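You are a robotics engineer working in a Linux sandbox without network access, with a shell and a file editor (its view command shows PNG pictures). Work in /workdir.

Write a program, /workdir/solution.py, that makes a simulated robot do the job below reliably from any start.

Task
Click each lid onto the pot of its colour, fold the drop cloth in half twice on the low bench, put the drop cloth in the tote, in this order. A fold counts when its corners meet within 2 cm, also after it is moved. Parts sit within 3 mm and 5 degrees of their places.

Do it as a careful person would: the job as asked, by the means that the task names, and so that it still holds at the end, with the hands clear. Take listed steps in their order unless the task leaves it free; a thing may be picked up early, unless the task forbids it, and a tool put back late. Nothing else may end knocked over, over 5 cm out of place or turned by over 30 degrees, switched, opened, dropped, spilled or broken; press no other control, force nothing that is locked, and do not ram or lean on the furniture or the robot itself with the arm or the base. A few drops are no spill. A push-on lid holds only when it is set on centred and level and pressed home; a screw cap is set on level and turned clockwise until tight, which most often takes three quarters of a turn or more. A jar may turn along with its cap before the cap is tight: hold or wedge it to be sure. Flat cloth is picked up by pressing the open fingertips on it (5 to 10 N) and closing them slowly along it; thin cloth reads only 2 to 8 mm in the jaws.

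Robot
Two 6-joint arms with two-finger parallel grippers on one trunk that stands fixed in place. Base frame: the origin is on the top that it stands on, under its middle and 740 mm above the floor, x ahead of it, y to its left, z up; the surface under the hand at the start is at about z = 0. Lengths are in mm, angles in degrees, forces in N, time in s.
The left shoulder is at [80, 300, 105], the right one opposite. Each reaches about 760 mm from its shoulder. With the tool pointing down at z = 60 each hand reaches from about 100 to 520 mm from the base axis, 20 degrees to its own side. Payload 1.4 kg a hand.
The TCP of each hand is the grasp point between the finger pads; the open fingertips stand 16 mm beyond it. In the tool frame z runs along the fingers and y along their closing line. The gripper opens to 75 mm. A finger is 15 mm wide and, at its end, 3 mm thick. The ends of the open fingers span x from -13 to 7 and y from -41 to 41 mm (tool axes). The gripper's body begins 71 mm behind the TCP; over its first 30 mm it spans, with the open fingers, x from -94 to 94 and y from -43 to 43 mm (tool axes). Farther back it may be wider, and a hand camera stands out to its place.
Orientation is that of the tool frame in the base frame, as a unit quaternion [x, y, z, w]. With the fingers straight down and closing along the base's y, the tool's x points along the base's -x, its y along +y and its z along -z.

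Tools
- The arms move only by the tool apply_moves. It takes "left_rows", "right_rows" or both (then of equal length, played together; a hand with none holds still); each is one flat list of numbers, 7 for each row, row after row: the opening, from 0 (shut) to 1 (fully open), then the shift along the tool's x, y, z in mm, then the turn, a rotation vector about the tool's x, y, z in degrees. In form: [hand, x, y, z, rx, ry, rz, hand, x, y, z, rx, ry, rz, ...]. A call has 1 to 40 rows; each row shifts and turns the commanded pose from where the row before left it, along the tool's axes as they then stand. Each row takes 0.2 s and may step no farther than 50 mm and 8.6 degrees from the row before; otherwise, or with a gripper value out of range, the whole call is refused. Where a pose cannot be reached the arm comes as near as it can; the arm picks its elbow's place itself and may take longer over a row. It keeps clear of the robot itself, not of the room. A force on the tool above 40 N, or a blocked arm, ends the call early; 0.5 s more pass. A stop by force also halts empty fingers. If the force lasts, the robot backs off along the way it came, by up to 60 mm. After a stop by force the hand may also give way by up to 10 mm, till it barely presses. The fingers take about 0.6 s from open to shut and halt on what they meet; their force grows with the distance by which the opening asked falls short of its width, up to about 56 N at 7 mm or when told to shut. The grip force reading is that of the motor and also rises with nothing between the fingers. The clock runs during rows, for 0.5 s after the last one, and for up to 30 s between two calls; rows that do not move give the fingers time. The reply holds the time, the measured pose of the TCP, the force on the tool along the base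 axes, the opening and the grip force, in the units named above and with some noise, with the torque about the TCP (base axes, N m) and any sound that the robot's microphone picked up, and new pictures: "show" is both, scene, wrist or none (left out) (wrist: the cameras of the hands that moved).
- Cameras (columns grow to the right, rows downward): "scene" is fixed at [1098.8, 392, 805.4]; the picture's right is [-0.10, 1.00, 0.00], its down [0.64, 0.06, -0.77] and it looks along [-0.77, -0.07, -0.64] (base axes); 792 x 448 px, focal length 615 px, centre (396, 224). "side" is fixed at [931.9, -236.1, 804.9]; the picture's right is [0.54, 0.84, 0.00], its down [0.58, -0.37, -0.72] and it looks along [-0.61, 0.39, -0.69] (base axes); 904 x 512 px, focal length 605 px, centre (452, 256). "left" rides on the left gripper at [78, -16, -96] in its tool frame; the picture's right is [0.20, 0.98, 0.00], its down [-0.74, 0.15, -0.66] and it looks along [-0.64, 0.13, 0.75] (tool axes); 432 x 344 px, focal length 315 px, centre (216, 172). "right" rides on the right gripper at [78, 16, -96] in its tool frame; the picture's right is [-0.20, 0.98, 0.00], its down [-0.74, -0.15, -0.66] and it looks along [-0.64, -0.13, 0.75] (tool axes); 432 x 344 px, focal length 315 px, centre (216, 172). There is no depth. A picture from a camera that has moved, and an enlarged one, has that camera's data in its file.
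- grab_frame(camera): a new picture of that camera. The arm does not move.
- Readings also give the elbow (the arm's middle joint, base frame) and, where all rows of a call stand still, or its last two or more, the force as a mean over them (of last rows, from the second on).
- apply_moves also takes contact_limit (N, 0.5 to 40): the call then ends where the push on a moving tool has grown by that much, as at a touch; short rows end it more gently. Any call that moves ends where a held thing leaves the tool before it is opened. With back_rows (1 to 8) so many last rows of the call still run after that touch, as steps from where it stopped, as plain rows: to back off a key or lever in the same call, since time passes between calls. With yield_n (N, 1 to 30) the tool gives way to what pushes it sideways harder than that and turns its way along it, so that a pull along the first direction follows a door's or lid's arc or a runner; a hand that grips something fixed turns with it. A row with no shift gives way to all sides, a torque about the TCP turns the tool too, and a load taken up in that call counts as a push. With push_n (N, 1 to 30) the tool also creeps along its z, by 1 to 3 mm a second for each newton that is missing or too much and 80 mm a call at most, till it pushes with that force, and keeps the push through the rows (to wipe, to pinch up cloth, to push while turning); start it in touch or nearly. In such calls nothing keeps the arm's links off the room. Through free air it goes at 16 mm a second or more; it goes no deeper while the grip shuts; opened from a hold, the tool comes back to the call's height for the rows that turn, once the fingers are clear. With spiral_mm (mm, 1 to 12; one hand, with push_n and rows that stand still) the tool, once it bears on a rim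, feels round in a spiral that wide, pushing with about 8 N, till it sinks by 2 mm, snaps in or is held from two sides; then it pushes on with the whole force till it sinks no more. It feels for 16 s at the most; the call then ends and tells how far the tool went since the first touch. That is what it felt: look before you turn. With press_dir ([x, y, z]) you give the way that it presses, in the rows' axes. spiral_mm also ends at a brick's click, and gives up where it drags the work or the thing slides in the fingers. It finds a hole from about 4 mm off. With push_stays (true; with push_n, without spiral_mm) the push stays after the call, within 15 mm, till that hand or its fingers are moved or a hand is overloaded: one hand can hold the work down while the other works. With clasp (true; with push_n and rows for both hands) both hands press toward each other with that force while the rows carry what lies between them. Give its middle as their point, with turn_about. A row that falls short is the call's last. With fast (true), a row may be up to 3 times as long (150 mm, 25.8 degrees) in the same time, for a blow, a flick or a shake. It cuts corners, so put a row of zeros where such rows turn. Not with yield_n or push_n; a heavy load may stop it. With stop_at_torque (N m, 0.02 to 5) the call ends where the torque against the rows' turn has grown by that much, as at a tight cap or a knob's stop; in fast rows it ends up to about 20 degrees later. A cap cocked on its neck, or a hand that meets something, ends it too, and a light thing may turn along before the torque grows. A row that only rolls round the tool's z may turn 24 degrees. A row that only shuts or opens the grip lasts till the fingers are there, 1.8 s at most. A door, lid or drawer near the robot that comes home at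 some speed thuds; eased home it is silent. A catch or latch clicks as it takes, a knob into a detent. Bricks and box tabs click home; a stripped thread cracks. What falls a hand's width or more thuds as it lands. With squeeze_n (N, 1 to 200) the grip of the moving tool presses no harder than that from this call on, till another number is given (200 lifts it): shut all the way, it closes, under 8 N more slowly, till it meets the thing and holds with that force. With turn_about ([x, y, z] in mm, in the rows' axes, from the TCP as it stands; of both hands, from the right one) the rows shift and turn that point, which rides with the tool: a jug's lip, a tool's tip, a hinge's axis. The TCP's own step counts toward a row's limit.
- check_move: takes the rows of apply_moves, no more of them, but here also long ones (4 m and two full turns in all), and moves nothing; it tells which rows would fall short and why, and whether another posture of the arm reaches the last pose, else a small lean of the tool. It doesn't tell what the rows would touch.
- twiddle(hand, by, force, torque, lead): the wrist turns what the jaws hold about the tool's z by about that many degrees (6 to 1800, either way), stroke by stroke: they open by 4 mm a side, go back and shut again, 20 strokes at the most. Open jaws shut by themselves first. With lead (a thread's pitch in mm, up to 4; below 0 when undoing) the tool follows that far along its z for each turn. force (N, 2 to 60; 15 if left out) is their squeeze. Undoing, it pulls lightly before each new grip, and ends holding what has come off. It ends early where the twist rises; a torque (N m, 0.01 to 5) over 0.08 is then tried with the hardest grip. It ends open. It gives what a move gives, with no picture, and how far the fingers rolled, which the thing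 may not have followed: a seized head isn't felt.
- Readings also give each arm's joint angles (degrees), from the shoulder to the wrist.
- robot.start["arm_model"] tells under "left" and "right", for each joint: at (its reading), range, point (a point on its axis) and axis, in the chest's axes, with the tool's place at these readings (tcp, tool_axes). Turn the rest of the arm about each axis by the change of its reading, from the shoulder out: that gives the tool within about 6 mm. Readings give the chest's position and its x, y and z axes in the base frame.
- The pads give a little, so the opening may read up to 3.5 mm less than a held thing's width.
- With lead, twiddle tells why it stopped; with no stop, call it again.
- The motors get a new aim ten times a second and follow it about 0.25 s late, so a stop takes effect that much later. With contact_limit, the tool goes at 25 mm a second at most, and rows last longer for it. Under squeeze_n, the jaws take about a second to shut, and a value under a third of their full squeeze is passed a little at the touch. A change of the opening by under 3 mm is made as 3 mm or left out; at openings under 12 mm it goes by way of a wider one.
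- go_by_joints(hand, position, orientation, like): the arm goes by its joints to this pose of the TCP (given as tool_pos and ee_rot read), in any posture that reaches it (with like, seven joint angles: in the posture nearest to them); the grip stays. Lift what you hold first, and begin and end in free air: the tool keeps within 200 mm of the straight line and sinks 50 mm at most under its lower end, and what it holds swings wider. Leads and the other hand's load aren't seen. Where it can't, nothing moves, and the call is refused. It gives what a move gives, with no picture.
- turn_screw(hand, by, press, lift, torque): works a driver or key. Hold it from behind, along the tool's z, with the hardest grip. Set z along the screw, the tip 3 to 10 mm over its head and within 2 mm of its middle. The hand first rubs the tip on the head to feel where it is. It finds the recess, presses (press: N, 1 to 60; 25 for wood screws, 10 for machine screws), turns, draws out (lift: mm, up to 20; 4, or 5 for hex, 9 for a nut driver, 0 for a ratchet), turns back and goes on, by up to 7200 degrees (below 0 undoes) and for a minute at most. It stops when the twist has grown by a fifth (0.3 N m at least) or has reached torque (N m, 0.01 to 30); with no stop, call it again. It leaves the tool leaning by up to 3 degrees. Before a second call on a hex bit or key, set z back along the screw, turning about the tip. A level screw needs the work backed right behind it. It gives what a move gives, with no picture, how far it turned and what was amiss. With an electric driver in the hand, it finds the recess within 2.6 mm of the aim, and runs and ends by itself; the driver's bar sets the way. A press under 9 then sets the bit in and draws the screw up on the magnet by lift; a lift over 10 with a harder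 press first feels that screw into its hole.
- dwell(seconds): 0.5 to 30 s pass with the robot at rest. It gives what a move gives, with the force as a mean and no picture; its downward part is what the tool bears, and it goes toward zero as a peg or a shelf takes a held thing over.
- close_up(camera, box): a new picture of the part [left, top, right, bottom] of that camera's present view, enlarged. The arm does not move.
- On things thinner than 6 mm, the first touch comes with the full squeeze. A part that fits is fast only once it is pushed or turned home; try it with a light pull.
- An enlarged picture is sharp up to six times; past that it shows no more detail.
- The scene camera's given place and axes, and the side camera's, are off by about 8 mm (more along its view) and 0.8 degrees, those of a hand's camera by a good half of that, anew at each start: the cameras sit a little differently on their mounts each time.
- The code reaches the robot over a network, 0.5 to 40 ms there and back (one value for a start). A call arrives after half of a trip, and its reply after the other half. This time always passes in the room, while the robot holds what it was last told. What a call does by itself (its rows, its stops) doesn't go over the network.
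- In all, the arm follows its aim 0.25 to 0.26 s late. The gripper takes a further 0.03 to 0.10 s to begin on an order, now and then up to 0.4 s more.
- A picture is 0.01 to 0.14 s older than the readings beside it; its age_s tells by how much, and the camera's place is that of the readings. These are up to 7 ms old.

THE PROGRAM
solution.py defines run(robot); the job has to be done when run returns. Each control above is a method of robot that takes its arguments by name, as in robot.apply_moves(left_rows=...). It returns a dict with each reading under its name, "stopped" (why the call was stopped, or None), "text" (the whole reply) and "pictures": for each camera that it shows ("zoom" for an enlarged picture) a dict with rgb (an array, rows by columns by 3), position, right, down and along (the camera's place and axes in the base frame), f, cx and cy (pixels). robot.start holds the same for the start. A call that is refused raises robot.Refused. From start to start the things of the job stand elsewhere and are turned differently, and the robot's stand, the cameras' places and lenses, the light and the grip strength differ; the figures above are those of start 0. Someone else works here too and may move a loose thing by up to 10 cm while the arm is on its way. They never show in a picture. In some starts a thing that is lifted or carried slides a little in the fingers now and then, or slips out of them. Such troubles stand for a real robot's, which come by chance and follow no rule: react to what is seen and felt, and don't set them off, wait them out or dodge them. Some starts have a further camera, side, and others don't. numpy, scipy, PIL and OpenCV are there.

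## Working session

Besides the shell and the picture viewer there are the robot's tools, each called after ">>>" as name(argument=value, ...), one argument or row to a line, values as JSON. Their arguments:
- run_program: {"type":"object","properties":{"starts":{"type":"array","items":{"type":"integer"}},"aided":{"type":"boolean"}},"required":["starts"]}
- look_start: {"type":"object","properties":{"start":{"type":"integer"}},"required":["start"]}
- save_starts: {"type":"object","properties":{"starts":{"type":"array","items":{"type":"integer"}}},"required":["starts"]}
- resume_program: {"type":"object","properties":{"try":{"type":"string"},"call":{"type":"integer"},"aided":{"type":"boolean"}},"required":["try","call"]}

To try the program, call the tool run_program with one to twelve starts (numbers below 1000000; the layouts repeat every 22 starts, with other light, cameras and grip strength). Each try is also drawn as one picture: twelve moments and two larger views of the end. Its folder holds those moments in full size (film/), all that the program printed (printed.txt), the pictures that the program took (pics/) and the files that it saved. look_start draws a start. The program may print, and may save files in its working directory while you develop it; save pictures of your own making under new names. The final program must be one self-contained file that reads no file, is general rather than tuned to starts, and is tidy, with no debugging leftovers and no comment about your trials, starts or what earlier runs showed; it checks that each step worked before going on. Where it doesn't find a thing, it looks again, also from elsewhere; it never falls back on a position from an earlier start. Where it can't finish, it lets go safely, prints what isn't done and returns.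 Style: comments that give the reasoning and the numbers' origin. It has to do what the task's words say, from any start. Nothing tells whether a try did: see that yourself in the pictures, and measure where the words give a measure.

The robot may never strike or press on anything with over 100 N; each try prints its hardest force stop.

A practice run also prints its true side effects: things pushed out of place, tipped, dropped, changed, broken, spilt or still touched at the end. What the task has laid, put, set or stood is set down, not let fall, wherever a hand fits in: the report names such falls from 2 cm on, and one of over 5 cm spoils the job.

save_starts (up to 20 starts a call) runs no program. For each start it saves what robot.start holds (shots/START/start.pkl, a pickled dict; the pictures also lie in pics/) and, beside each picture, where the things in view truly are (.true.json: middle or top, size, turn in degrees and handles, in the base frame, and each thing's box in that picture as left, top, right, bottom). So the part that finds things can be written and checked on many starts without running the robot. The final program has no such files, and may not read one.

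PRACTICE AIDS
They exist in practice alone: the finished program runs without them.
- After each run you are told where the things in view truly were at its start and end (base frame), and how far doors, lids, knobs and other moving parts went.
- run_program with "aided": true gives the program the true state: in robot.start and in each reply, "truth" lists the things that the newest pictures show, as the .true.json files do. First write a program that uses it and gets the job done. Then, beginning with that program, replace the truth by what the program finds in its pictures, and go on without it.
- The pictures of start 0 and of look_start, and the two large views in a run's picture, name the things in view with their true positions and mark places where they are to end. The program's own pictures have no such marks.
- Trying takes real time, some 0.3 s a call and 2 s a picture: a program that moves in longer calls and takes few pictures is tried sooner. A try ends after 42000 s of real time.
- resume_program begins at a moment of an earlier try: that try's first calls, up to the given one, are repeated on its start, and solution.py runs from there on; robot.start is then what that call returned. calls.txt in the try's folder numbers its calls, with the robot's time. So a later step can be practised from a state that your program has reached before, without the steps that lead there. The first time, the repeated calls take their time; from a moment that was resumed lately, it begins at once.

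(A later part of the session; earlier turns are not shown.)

```bash
cd /workdir; cat > dev/e.sh <<'E'
grep -E "# (placed|under|measured|let|shut|raised)|gap left|gap right|rest spread|tote gap|MAX|: (room|slid|slide|packet|rim|TROUBLE|WOULD)|!" /workdir/runs/$1/notes.txt | awk -F: -v a=${2:-0} -v b=${3:-99999} '$1>=a && $1<=b' | sed 's/\.  */ /g; s/  */ /g; s/, /,/g; s/ top [0-9.]* tip.*//' | cut -c1-170
E
sh dev/e.sh 114_start19 40
```

```text
47: # measured [ 0.7 -0.7 0 ] left tip [17.6 -0.5 85.5] o 75.10 {0: [4,-1,6],3: [10,9,0]}
47: gap left 14.17 spread 14.17 known [[9,11],[0,0],[1,0],[1,-3]]
52: # measured [7.1 4.9 0 ] right tip [-14.9 4.9 79.4] o 74.40 {1: [6,2,4],2: [2,-4,0]}
52: gap right 8.67 spread 8.67 known [[-2,-9],[0,0],[-5,-4],[-5,-6]]
54: ## L2 L3 L4 [[-3,11,6],[-347,9,4],[-355,8,0]] MAX 355
64: # shut right tip [23.5 4.1 5 ] o 1.90 {1: [25,-1,7],2: [2,-5,0]}
66: # raised right tip [70.2 1.3 33.2] o 1.90 {2: [2,-7,0]}
77: # shut left tip [17.1 -4.3 -0.4] o 1.50 {0: [20,-3,5],3: [4,8,0]}
95: # placed left tip [22.1 -3.7 5.7] o 1.50 {0: [25,-2,12],3: [5,-2,0]}
98: # placed right tip [24 -0 7.1] o 1.90 {1: [25,-4,8],2: [2,-2,0]}
114: # measured [ 7.1 -4.9 0 ] left tip [18.1 -1.8 84.7] o 75.10 {0: [10,-4,8],3: [5,3,0]}
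114: gap left 9.08 spread 9.08 known [[-6,7],[0,0],[-4,7],[-4,5]]
119: # measured [11.7 -1.8 0 ] right tip [-14.4 4 78.3] o 74.70 {1: [10,-4,9],2: [3,-3,0]}
119: gap right 9.26 spread 9.26 known [[5,-6],[0,0],[-9,3],[-9,1]]
121: ## L2 L3 L4 [[-8,2,8],[-349,2,9],[-353,7,0]] MAX 353
133: # shut left tip [18.8 -2.7 -0.3] o 1.90 {1: [16,-4,16],2: [17,1,2]}
135: # raised left tip [60.4 -0.3 30.4] o 1.90 {2: [60,3,33]}
155: # shut right tip [23.5 2.1 1.3] o 1.90 {}
157: ## L2 L3 L4 [[-8,2,9],[-334,-13,30],[-331,-12,15]] MAX 335
160: ## L2 L3 L4 [[-9,3,8],[-235,-16,200],[-235,-16,186]] MAX 309
166: ## L2 L3 L4 [[-9,3,8],[-97,-24,113],[-99,-25,98]] MAX 151
171: ## L2 L3 L4 [[-9,3,8],[-56,-19,80],[-163,-19,18]] MAX 165
176: ## L2 L3 L4 [[-9,3,8],[-58,-16,58],[-159,-19,17]] MAX 161
190: # placed left tip [34.4 -2.9 9.5] o 1.50 {0: [7,-8,10],1: [36,0,26],3: [3,1,0]}
194: # let left tip [29.9 -7.3 53.3] o 45.10 {0: [7,-8,8],1: [9,3,8],3: [3,1,0]}
206: # measured [4.9 2.8 0 ] left tip [ 2.7 -3.2 85.3] o 75.10 {0: [6,-4,6],1: [6,6,6],3: [1,3,0]}
206: gap left 9.42 spread 10.69 known [[-5,-3],[1,-9],[0,0],[0,2],[0,-9]]
208: ## L2 L3 L4 [[-9,1,6],[-3,-6,6],[-145,-29,8]] MAX 148
218: # shut left tip [22.7 -1.5 0.4] o 1.90 {0: [22,-6,3],1: [23,0,5],3: [1,-2,0]}
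221: rest spread 10.65 known [[4,-1],[10,-8],[3,0],[4,1],[4,-2]]
221: # under [3.2 0.4 0 ] left tip [90.8 -3.7 56.3] o 1.90 {3: [2,-2,0]}
225: # placed left tip [30.7 -8.5 9.3] o 1.90 {0: [31,-14,12],1: [31,-7,14],3: [3,-5,0]}
239: # measured [6.4 5.7 0 ] left tip [ 4.7 2.3 83.1] o 75.10 {0: [10,-3,9],1: [8,10,6],3: [5,9,0]}
239: gap left 12.29 spread 14.33 known [[1,-2],[6,-9],[1,0],[2,0],[1,-3],[0,0],[1,2],[3,-12]]
241: ## L2 L3 L4 [[-12,4,9],[-2,-3,6],[-142,-26,8]] MAX 144
247: packet 23.40 2 [354.5 93.8 0 ] 63.88 expected [354.2 88.2 0 ] 60.88
247: room [13.8] 3.12 [0 0 0] 1.00 132.28
248: slide [0 0 0] cost 1.25 290 5 0
252: slid [-14.6 -3.7 -4.2] [-1.4,-2.3,5.7]
256: ## L2 L3 L4 [[-11,5,9],[-1,-3,6],[-152,-40,12]] MAX 158
259: packet 20.24 1 [375.7 110.4 0 ] 130.16 expected [354.5 93.8 0 ] 196.16
```

```bash
cd /workdir; grep -E ": (pressed|pinch|shut|stack) " runs/114_start19/notes.txt | awk -F: '$1>122 && $1<157 || $1>259' | sed 's/  */ /g; s/straight.*) yaw/yaw/' | cut -c1-130; cd dev; python3 ks2.py "(side|dragged|creep|laid|squared|shoved) F|(shut|raised|let) H" 6 114_start19 | tail -1
```

```text
125: stack 0.88 Corner([191. 48.9] in 12 angle 90 straight 0.00 hems [2.6 2.9]) expected [192.5 53.1 1. ]
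125: pinch left Corner([191. 48.9] in 12 angle 90 yaw -74.98 lean 10.00
130: pressed [-1.3 -0.2 -0.8] [-1.1, 1.8, 5.3] level 5.38
132: shut [209.9 50.3 0.6] 1.90 59.30
139: stack 0.89 Corner([392.5 -75.1] in 105 angle 90 straight 0.00 hems [0.8 3. ]) expected [389.5 -77.2 1. ]
139: pinch right Corner([392.5 -75.1] in 105 angle 90 yaw 20.02 lean 10.00
142: pressed [-3.1 0. -0.1] [-2.5, -0.2, 9.0] level 5.70
144: shut [384.3 -58.1 1.9] 0.00 6.60
149: stack 0.86 Corner([390.8 -80.9] in 103 angle 90 straight 0.00 hems [0.7 3. ]) expected [392.5 -75.1 1. ]
149: pinch right Corner([390.8 -80.9] in 103 angle 90 yaw 19.72 lean 5.00
152: pressed [-1.2 -0.2 0.8] [-2.4, 1.1, 8.0] level 7.41
154: shut [383.5 -58.7 2.2] 1.90 59.10
262: stack 0.83 Corner([525.6 118.5] in 180 angle 90 straight 0.00 hems [ 1.1 -0.2]) expected [526.1 122.8 1. ]
262: pinch left Corner([525.6 118.5] in 180 angle 90 yaw -89.84 lean 30.00
266: pressed [-1.6 1.7 -1.4] [2.1, -0.1, 10.0] level -7.05
269: shut [500.7 119.2 1.9] 2.20 58.80
274: stack 0.77 Corner([527.4 125.7] in 191 angle 90 straight 0.00 hems [0.7 0.3]) expected [525.6 118.5 1. ]
274: pinch left Corner([527.4 125.7] in 191 angle 90 yaw -89.51 lean 25.00
278: pressed [-1.4 -0.7 -0.8] [-1.6, 1.0, 9.9] level -7.24
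281: shut [503.8 121.2 2. ] 2.20 50.80
286: stack 0.89 Corner([532.7 123.9] in 184 angle 90 straight 0.00 hems [0.8 0.1]) expected [527.4 125.7 1. ]
286: pinch left Corner([532.7 123.9] in 184 angle 90 yaw -79.01 lean 20.00
289: pressed [-2.2 2. -2.8] [0.7, 1.3, 8.2] level -5.59
292: shut [512. 123.1 1. ] 2.20 58.80
297: stack 0.90 Corner([537.5 120.8] in 183 angle 90 straight 0.00 hems [1.3 0.5]) expected [532.7 123.9 1. ]
297: pinch left Corner([537.5 120.8] in 183 angle 90 yaw -86.35 lean 25.00
300: pressed [-2.4 0.3 0.2] [-1.3, 0.8, 8.6] level -9.37
303: shut [508.4 117.9 1.7] 2.20 46.90
22
```

View /workdir/view/a.png

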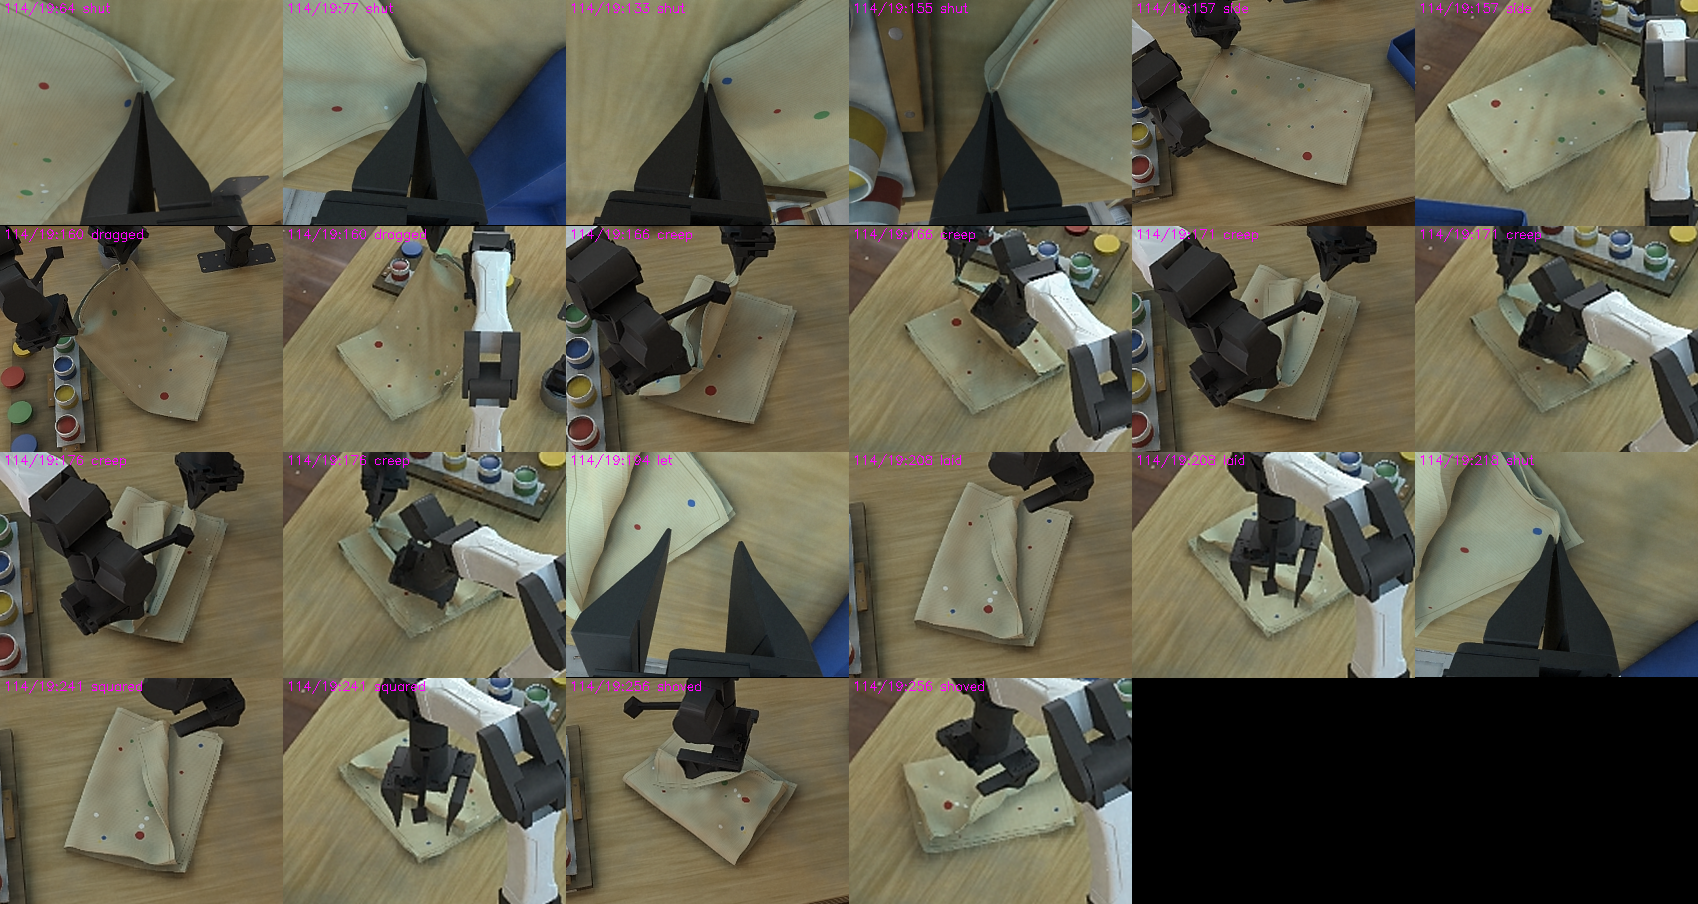

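```bash
cd /workdir; python3 - <<'E'
import glob,re,ast
for f in sorted(glob.glob('runs/*/notes.txt')):
    r=f.split('/')[1]
    if r<'086': continue
    L=open(f).read().split('\n')
    for i,l in enumerate(L):
        if '## side' in l:
            sh=[x for x in L[max(0,i-90):i] if '# shut' in x and x.count('[')>=3][-1:]
            one=[re.search(r' o ([\d.]+)',x)[1] for x in L[max(0,i-200):i] if '# placed' in x][-2:]
            pl=[x for x in L[i:i+120] if '# placed' in x][:1]
            c=lambda x:re.sub(r'\s+',' ',x.split('tip')[1]).replace(', ',',')
            print(r,one,[c(x) for x in sh],[c(x) for x in pl])
E
cd dev; python3 ks2.py "(laid|patted) F" 6 104_start27 104_start29 103_start14 096 | tail -1
```

```text
8Traceback (most recent call last):
  File "<stdin>", line 9, in <module>
TypeError: 'NoneType' object is not subscriptable
```

```bash
cd /workdir; python3 - <<'E'
import glob,re,ast
for f in sorted(glob.glob('runs/*/notes.txt')):
    r=f.split('/')[1]
    if r<'085': continue
    L=open(f).read().split('\n')
    for i,l in enumerate(L):
        if '## side' in l:
            sh=[x for x in L[max(0,i-90):i] if '# shut' in x and x.count('[')>=3][-1:]
            one=[m[1] for x in L[max(0,i-200):i] if '# placed' in x for m in [re.search(r' o ([\d.]+)',x)] if m][-2:]
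            pl=[x for x in L[i:i+120] if '# placed' in x or '# let' in x][:2]
            c=lambda x:re.sub(r'\s+',' ',x.split('tip')[-1]).replace(', ',',')
            if sh: print(r,*one,*[c(x) for x in sh],'\n     ',*[c(x) for x in pl])
E
```

```text
088_start19 1.90 1.50  [15.2 0.9 -0.8] o 1.90 {1: [13,7,10],2: [12,-3,17]} 
      156: ## placed t=582 [[331,216,1],[332,182,24],[339,187,31],[323,209,2]] sides [41 11 39 10] [('l',1,12,1.9,'r'),('r',2,194,2.2,'r')]
089_start19 1.90 1.50  [14.5 4.2 -1.4] o 2.20 {1: [13,6,8],2: [13,7,9]} 
      159: ## placed t=594 [[320,242,1],[326,212,21],[323,213,23],[320,231,2]] sides [36 3 27 11] [('l',1,8,2.2,'r'),('r',1,195,1.9,'r')]
091_start19 1.90 1.50  [22.3 3.5 -0.7] o 2.20 {1: [21,5,9],2: [22,7,11]} 
      192: ## placed t=635 [[336,256,1],[335,212,20],[332,212,23],[331,257,1]] sides [47 4 50 5] [('l',1,9,2.2,'r'),('r',1,193,2.2,'r')]
092_start19  [23.5 3.2 -0.8] o 2.20 {1: [22,5,8],2: [22,5,12]} 
      56: ## placed t=636 [[303,217,1],[316,205,24],[313,206,27],[297,215,1]] sides [29 4 31 6] [('l',1,9,2.2,'r'),('r',1,204,2.2,'r')]
093_start19  [22.7 2.9 -1. ] o 1.90 {1: [21,5,9],2: [21,4,15]} 
      56: ## placed t=636 [[314,232,1],[319,214,26],[315,215,31],[308,231,1]] sides [31 6 34 6] [('l',1,11,2.2,'r'),('r',1,206,2.2,'r')]
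094_start19  [24.1 2.9 -0.8] o 2.20 {1: [22,6,9],2: [23,3,14]} 
      57: ## placed t=638 [[320,232,1],[318,215,25],[316,216,31],[314,233,1]] sides [29 6 34 6] [('l',1,11,2.2,'r'),('r',1,209,2.2,'r')]
095_start19 1.90 1.50  [24.1 2.4 -0.9] o 2.20 {1: [23,1,7],2: [23,2,18]} 
      150: ## placed t=585 [[305,243,1],[314,230,26],[308,231,36],[305,245,2]] sides [29 11 36 2] [('l',1,11,2.2,'r'),('r',1,208,2.2,'r')]
096_start19 1.90 1.90  [24.5 -0.4 -0.8] o 1.50 {1: [24,2,12],2: [26,13,17]} 
      168: ## placed t=602 [[358,218,1],[361,203,28],[455,94,3],[366,228,1]] sides [ 31 146 160 12] [('l',1,13,1.1,'r'),('r',2,128,2.2,'r')]
097_start19 1.90 1.90  [26.6 8. -1.1] o 2.20 {1: [26,0,6],2: [25,6,15]} 
      159: ## placed t=599 [[296,230,1],[312,219,20],[305,216,30],[298,234,1]] sides [27 12 34 4] [('l',1,12,1.9,'r'),('r',1,211,2.2,'r')]
103_start14 1.60 1.90  [36.4 -8.1 5. ] o 2.10 {0: [41,-8,2],3: [39,-21,31]} 
      776: ## placed t=1445 [[342,-148,13],[329,-155,6],[340,-171,3],[320,-158,25]] sides [16 19 32 26] [('l',0,202,2.7,'r'),('r',0,6,1.8,'r')]  [27.2 0.2 9.3] o 3.30 {}
103_start6 1.80 1.80  [29. -8.9 3. ] o 2.50 {0: [27,-5,0],3: [26,-25,31]} 
      959: ## placed t=1722 [[271,-181,17],[256,-196,4],[254,-198,6],[242,-170,35]] sides [24 3 42 35] [('l',0,211,2.0,'r'),('r',0,7,2.2,'r')]
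104_start20 1.90 1.90  [31.8 -3.6 3.8] o 1.90 {0: [34,-1,9],3: [33,4,10]} 
      1110: ## placed t=1776 [[279,-157,18],[275,-182,4],[276,-190,1],[285,-160,19]] sides [28 8 36 6] [('l',3,223,1.1,'r'),('r',0,7,1.9,'r')]
104_start27 1.80 1.60  [33. -5.5 3.9] o 2.60 {1: [41,-11,0],2: [39,-3,1]} 
      642: ## placed t=1040 [[311,-214,3],[367,-17,16],[319,-190,10],[296,-209,1]] sides [205 179 31 15] [('l',1,164,1.8,'r'),('r',2,14,3.4,'r')]
104_start29 1.60 1.60  [26. 0.1 0.6] o 1.60 {1: [30,0,7],2: [32,-11,3]} 
      582: ## placed t=899 [[290,328,1],[288,308,22],[402,144,3],[287,331,8]] sides [ 29 200 219 8] [('l',1,12,1.4,'r'),('r',2,104,1.8,'r')]
104_start40 1.90 1.90  [28.4 3.8 0.3] o 2.40 {1: [30,-2,1],2: [29,-6,18]} 
      573: ## placed t=880 [[275,342,1],[287,316,15],[285,322,30],[272,340,1]] sides [31 16 36 3] [('l',1,13,1.9,'r'),('r',1,216,1.4,'r')]
108_start19 1.50 1.10  [30.8 0.7 0.2] o 2.20 {1: [29,5,21],2: [30,0,4]} 
       [15.1 0.3 9.4] o 1.90 {0: [-7,5,3],1: [15,0,31],2: [16,4,12],3: [-10,8,0]}  [11.8 -2.9 55.2] o 44.80 {0: [-6,5,4],1: [-11,2,5],2: [5,4,10],3: [-10,8,0]}
112_start19 1.50 1.50  [18.7 3.1 -0.9] o 2.20 {1: [16,11,24],2: [17,2,9]} 
       [33.4 18.4 10.4] o 2.20 {0: [3,-1,4],1: [33,13,38],2: [34,21,21],3: [5,7,0]}  [31.3 16.7 55.3] o 45.10 {0: [3,-2,1],1: [-4,14,1],2: [20,21,11],3: [4,6,0]}
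114_start19 1.50 1.90  [18.8 -2.7 -0.3] o 1.90 {1: [16,-4,16],2: [17,1,2]} 
       [34.4 -2.9 9.5] o 1.50 {0: [7,-8,10],1: [36,0,26],3: [3,1,0]}  [29.9 -7.3 53.3] o 45.10 {0: [7,-8,8],1: [9,3,8],3: [3,1,0]}
```

View /workdir/view/a.png

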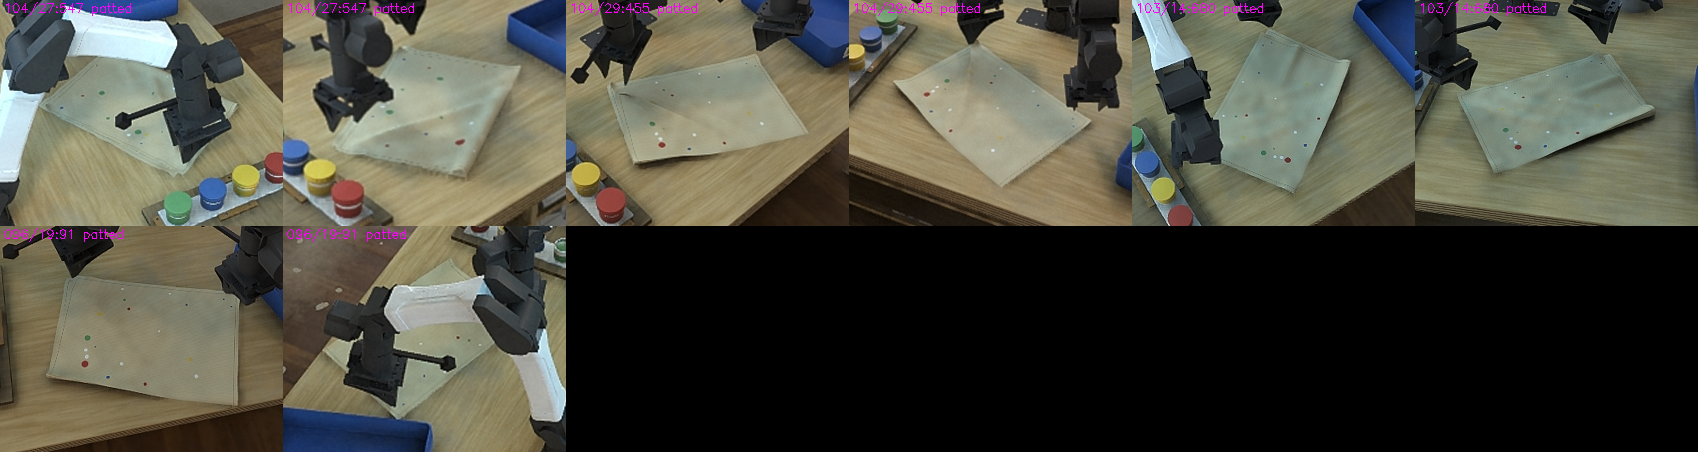

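```bash
cd /workdir; ls bak; for b in $(ls bak | tail -n 6); do echo "== $b"; grep -h -A7 "^def nip\|^def skim" bak/$b/*.py | grep -v '"""' | grep "return\|Pinch\|def " | cut -c1-200; grep -h "nip(2\|nip(layers=2\|NIP2\|PRESS =" bak/$b/*.py | cut -c1-160 | head -4; done; for r in 091 092 093 094 095 097; do grep -E "## (laid|let|patted|twice)" runs/${r}_start19/notes.txt | tail -2 | cut -c1-130; done; cd dev; python3 ms.py 09[3457] 6 280 | tail -1
```

```text
src_040
src_041
src_042
src_043b
src_045
src_050
src_060
src_061
src_070
src_079
src_082
src_083
src_085
src_088
src_089
src_097
src_100
src_101
src_103
src_103b
src_104
src_108
src_112
== src_101
def nip(layers, side, shift=0.0):
    return Pinch(11.5, 41, 16 + 3 * layers, side * 90 * DEG, layers * 2 * DEG, shift, 28 * (layers - 1))
            self.strain_at_corner(arm, side, HALF_LONG, nip(2, -side.side)) for arm in self.arms)
        far, near, pinch = self.far, self.near, nip(2, -side.side)
        between = nip(2, -side.side, 0 if top is None else 0.6 * top)
== src_103
def nip(layers, side, shift=0.0):
    return Pinch(11.5, 41, 16 + 3 * layers, side * 90 * DEG, layers * 2 * DEG, shift, 28 * (layers - 1))
            self.strain_at_corner(arm, side, HALF_LONG, nip(2, -side.side)) for arm in self.arms)
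        far, near, pinch = self.far, self.near, nip(2, -side.side)
        between = nip(2, -side.side, 0 if top is None else 0.6 * top)
== src_103b
def nip(layers, side, shift=0.0):
    return Pinch(11.5, 41, 16 + 3 * layers, side * 90 * DEG, layers * 2 * DEG, shift, 28 * (layers - 1))
            self.strain_at_corner(arm, side, HALF_LONG, nip(2, -side.side)) for arm in self.arms)
        far, near, pinch = self.far, self.near, nip(2, -side.side)
        between = nip(2, -side.side, 0 if top is None else 0.6 * top)
== src_104
def nip(layers, side, shift=0.0):
    return Pinch(11.5, 41, 16 + 3 * layers, layers, side * 90 * DEG, tilt * DEG, shift, sweep)
            self.strain_at_corner(arm, side, HALF_LONG, nip(2, -side.side)) for arm in self.arms)
        far, near, pinch = self.far, self.near, nip(2, -side.side)
        between = nip(2, -side.side, 0 if top is None else 0.6 * top)
== src_108
def nip(layers, side, shift=0.0):
    return Pinch(11.5, 41, 16 + 3 * layers, layers, side * 90 * DEG, tilt * DEG, shift, sweep)
def skim(side, top):
    return Pinch(8, 41, 21, 1, side * 90 * DEG, -5 * DEG, top + 2 * UP, 30, 4,
            self.strain_at_corner(arm, side, HALF_LONG, nip(2, -side.side)) for arm in self.arms)
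        far, near, pinch = self.far, self.near, nip(2, -side.side)
        between = nip(2, -side.side, 0 if top is None else 0.5 * top)
== src_112
def nip(layers, side, shift=0.0):
    return Pinch(10.7 + 0.8 * layers, 41, 16 + 3 * layers, layers, side * 90 * DEG,
def skim(side, stack, tilt=-3 * DEG):
    return Pinch(9, 41, 23, 1, side * 90 * DEG, tilt, top + 2 * UP, 30,
PRESS = 7.0  # N with which the fingertips bear on cloth to pinch it
            self.strain_at_corner(arm, side, HALF_LONG, nip(2, -side.side)) for arm in self.arms)
        far, near, pinch = self.far, self.near, nip(2, -side.side)
        between = nip(2, -side.side, stack.known.mean(0))
87: ## patted t=499 [[371, 387, 1], [256, 53, 2], [256, 61, 3], [373, 390, 1]] sides [353   8 349   3] []
93: ## patted t=506 [[370, 379, 1], [252, 49, 3], [251, 63, 4], [372, 387, 1]] sides [350  14 345   8] []
9
```

```bash
cd /workdir; cp -r src bak/src_114; wc -l src/*; sed -n 1,215p src/h_spread.py | cut -c1-200
```

```text
   336 src/a_core.py
   312 src/b_motion.py
   383 src/c_sight.py
   403 src/d_survey.py
   329 src/e_lids.py
   246 src/f_hands.py
   289 src/g_chart.py
   609 src/h_spread.py
   601 src/i_fold.py
   169 src/j_stow.py
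    39 src/z_run.py
  3716 total


# ----------------------------------------------------------------------------
# Spreading the crumpled cloth: getting the two corners of a short edge in hand
# ----------------------------------------------------------------------------

LENGTH, WIDTH = 500.0, 350.0  # the cloth's sides
LAYER = 2.7  # what a layer of it adds to a loose stack
LONG, SHORT = LENGTH - 20, WIDTH - 20  # what is left of them between two pinches
DIAGONAL = np.hypot(LONG, SHORT)
# A hanging corner tucks itself under unless it is dragged from its first touch: the hands go
# 1.6 times as far ahead as they sink. These are the ends of their way: ahead of where the corner
# comes to lie, and up from where it just touches the bench.
FLAP_WAY = ((-100, 32), (125, -108))
GENTLY = (3, 6)  # easing out over a whole swing of the cloth leaves it hanging still
ALOFT = 540.0  # held this high, a long edge hangs clear of the pots
# How a hand may face where only the hold matters.
ANY_SCOOP, ANY_NIP = {"spread": 45, "both_ways": True}, {"spread": 25, "both_ways": True}


@dataclass
class Pinch:
    """A way to pinch a corner. The middle of the open fingertips comes down at inset along its
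    bisector; let go, the corner comes to lie at held from them. Before the jaws shut, the outer
    fingertip alone may sweep inward. The fingertips' true tilt and place are a little off, so
    each try adds to tilt and inset."""

    inset: float
    opening: float
    held: float
    layers: int = 1
    yaw: float = 0.0
    tilt: float = 0.0
    shift: object = 0.0
    sweep: float = 0.0
    tries: tuple = ((0, 0), (2, 4), (-1, -2), (2, 8))

    def place(self, corner):
        return corner.place + self.inset * along(corner.inward) + self.shift

    def tilted(self, tool, corner):
        return from_rotvec(np.cross(along(corner.inward), UP) * self.tilt) @ tool

    def altered(self, tilt, deeper):
        return replace(self, tilt=self.tilt + tilt * DEG, inset=self.inset + deeper, held=self.held + deeper / 2)


# The fingertips stand on the bench to both sides of an end. That gets all that lies there, but
# can crush a corner for good.
SCOOP = Pinch(20, 57, 20)


def nip(layers, side, shift=0.0):
    """One fingertip stands on the cloth, about 32 mm in and higher by its thickness; the other
    bears on the bench beyond the corner. Such a corner drops flat again."""
    return Pinch(8.5 + 3 * layers, 41, 15.5 + 3.5 * layers, layers, side * 90 * DEG,
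                 (3.3 * layers - 1.3) * DEG, shift)


def skim(side, stack, tilt=-3 * DEG):
    """A nip of a stack's top alone. The outer fingertip floats, 2 mm lower at each try, so that
    the first thing it meets is the top layer's corner. The inner one pins the stack."""
    top = 13 * along(stack.inward) if stack.top is None else stack.top
    return Pinch(5.5, 41, 23, 1, side * 90 * DEG, tilt, top + 2 * UP, 30,
                 ((0, 0), (2.5, 1), (5, 3), (7, 5), (9, 2)))


def hitch(side):
    """A nip of the corner where both folds meet. The inner fingertip stands still, or it would
    draw the upper layers over the lowest."""
    return Pinch(14, 41, 28, 4, side * 90 * DEG, 6 * DEG, sweep=28, tries=((0, 0), (0, 4), (-2, -2), (2, 8)))


class Hold:
    """How a hand has pinched a corner, relative to the corner's bisector. A pinch cannot turn
    over, so only one of the corner's edges can run to the other hand without a twist. The hold
    is fit if that one is known to be the short edge."""

    def __init__(self, arm, corner, pinch, time):
        self.neat, self.fit, self.time = corner.flat, False, time
        self.inset = np.array([pinch.held, (arm.tip - pinch.place(corner)) @ along(corner.inward + np.pi / 2), 0])
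        self.yaw = wrap(yaw_of(arm.pose[1]) - corner.inward)
        self.setbacks = 0


class Frames:
    """Places on the bench with a way ahead; across runs from the far arm's side to the near
    arm's. Indexing picks some of them."""

    def __init__(self, origin, yaw, side):
        self.origin, self.yaw, self.side = origin, yaw, side

    def __getitem__(self, index):
        return Frames(self.origin[index], self.yaw[index], self.side)

    def __call__(self, ahead, across=0.0, up=0.0):
        ahead, across, up = (np.asarray(length)[..., None] for length in (ahead, across, up))
        return (self.origin + ahead * along(self.yaw)
                + across * self.side * along(self.yaw + np.pi / 2) + up * UP)

    def measure(self, place):
        """How far ahead and across a place lies."""
        return ((place - self.origin) @ turn(2, self.yaw))[:2] * [1, self.side]


def cheapest(frames, rough, finer, finest):
    """The frame with the least sum of three costs. Each thins out the field for the next,
    dearer one; the last takes it a thousand at a time."""
    total = rough(frames)
    frames, total = frames[np.isfinite(total)], total[np.isfinite(total)]
    total = total + finer(frames)
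    order, least, best = np.argsort(total), np.inf, None
    for first in range(0, len(order), 1000):
        part = order[first:first + 1000]
        if total[part[0]] + 4 >= least:
            break
        costs = total[part] + finest(frames[part])
        if costs.min() < least:
            least, best = costs.min(), frames[part[costs.argmin()]]
    if not best:
        raise Trouble("the arms find no room for the cloth")
    note('frame', best.origin, best.yaw / DEG, 'cost', least)
    return best


def outermost(places, way):
    """The tip of a patch of cloth in this direction, taken as a corner."""
    tip = places[(places @ way).argmax()]
    near = places[norm(places - tip) < 35]
    return Corner(tip, heading(unit(near.mean(0) - tip) - 0.4 * way))


class Spreader(Hands):
    # The cloth is worked on between board and tote. The arm next to that place is called the
    # near one; the far one only just gets there.
    @cached_property
    def middle(self):
        return at_height((self.board + self.tote.place) / 2, 0)

    @cached_property
    def near(self):
        return min(self.arms, key=lambda arm: norm(arm.base - self.middle))

    @property
    def far(self):
        return self.other(self.near)

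    @property
    def stower(self):
        return min(self.arms, key=lambda arm: norm(arm.base - self.tote.place))

    def look_for_tote(self):
        """Looks where the tote was seen, or else over the whole bench."""
        for anew in (not self.tote, True):
            around = densest(self.fixed_shots(), ("blue",), 90) if anew else self.tote.place
            self.among([Layer(100)], lambda: self.park(square_round(around, 150, 100, 30)))
            if self.find_tote(around):
                return
        raise Trouble("the tote is not in sight")

    def frames(self, yaws, step=20.0):
        x, y, yaw = grid(np.arange(130, 620, step), self.middle[1] + np.arange(-400, 401, step),
                         yaws * DEG)
        return Frames(np.c_[x, y, 0 * x], yaw, self.near.side)

    def chart(self, shot, centre, half=150, step=1.25, z=1.0):
        keep(self, shot)
        return Chart(shot, at_height(centre, 0), half, self.room, step, z + self.floor[2], self.stowed)

    def drapes(self, height):
        return [Layer(height)] + [Drape(arm.tip) for arm in self.arms if arm.hold]

    # -- taking hold and letting go -------------------------------------------

    def with_room(self, pinch, corner):
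        """The pinch, set farther in if a fingertip has no room beside the corner."""
        deeper, tool = np.arange(0, 34, 3), tool_axes(corner.inward + pinch.yaw)
        places = pinch.place(corner) + np.outer(deeper, along(corner.inward))
        return pinch.altered(0, deeper[(self.room_for_fingers(places, tool, pinch.opening) > 14).argmax()])

    def approach(self, arm, corner, pinch, **options):
        """Brings the open fingers over a corner. Gives their attitude and the close view."""
        place = self.with_room(pinch, corner).place(corner)
        tool = self.plan_touch(arm, place, corner.inward + pinch.yaw, opening=pinch.opening, **options)
        self.set_jaws({arm: pinch.opening}, 2)
        hover = place + 42 * tool[:, 2] / tool[2, 2]  # back along the fingers, the corner stays in view
        self.among(self.drapes(35), lambda: self.travel(arm, arm.for_tip(hover, tool)))
        return tool, self.chart(self.hand_shot(arm), corner.place, 80, 0.75,
                                corner.height if pinch.layers == 1 else 4)

    def close_on(self, arm, corner, pinch, tool):
        note('pinch', arm.name, corner, 'yaw', yaw_of(tool) / DEG, 'lean', np.arccos(-tool[2, 2]) / DEG)
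        pinch = self.with_room(pinch, corner)
        place, tool = pinch.place(corner) + self.floor, pinch.tilted(tool, corner)
        # Empty jaws read 0, a single layer about 1.5 mm.
        if (self.room_for_fingers(place, tool, arm.opening) > 8 and self.press_on(arm, place, tool)
                and self.shut_on_cloth(arm, pinch.sweep * along(corner.inward)) >= 0.6 * pinch.layers):
            arm.hold = Hold(arm, corner, pinch, self.reply["clock"])
            see(self, 'shut', arm, corner)
        else:
            self.let_go([arm])
        return arm.hold is not None

    def take_end(self, arm, end):
        """Pinches an end of the cloth, whatever its shape; after a miss, farther in."""
        if end.flat and self.try_corner(arm, end):
            return
        for deeper in (0, 25):
            tool, chart = self.approach(arm, end, SCOOP, **ANY_SCOOP)
            seen = self.find_end(chart, end.place, end.inward, 30)
            if seen and (seen.flat or not end.flat):
                end = seen
            if deeper:
                end = Corner(end.place + deeper * along(end.inward), end.inward)
            if self.close_on(arm, end, SCOOP, tool):
```

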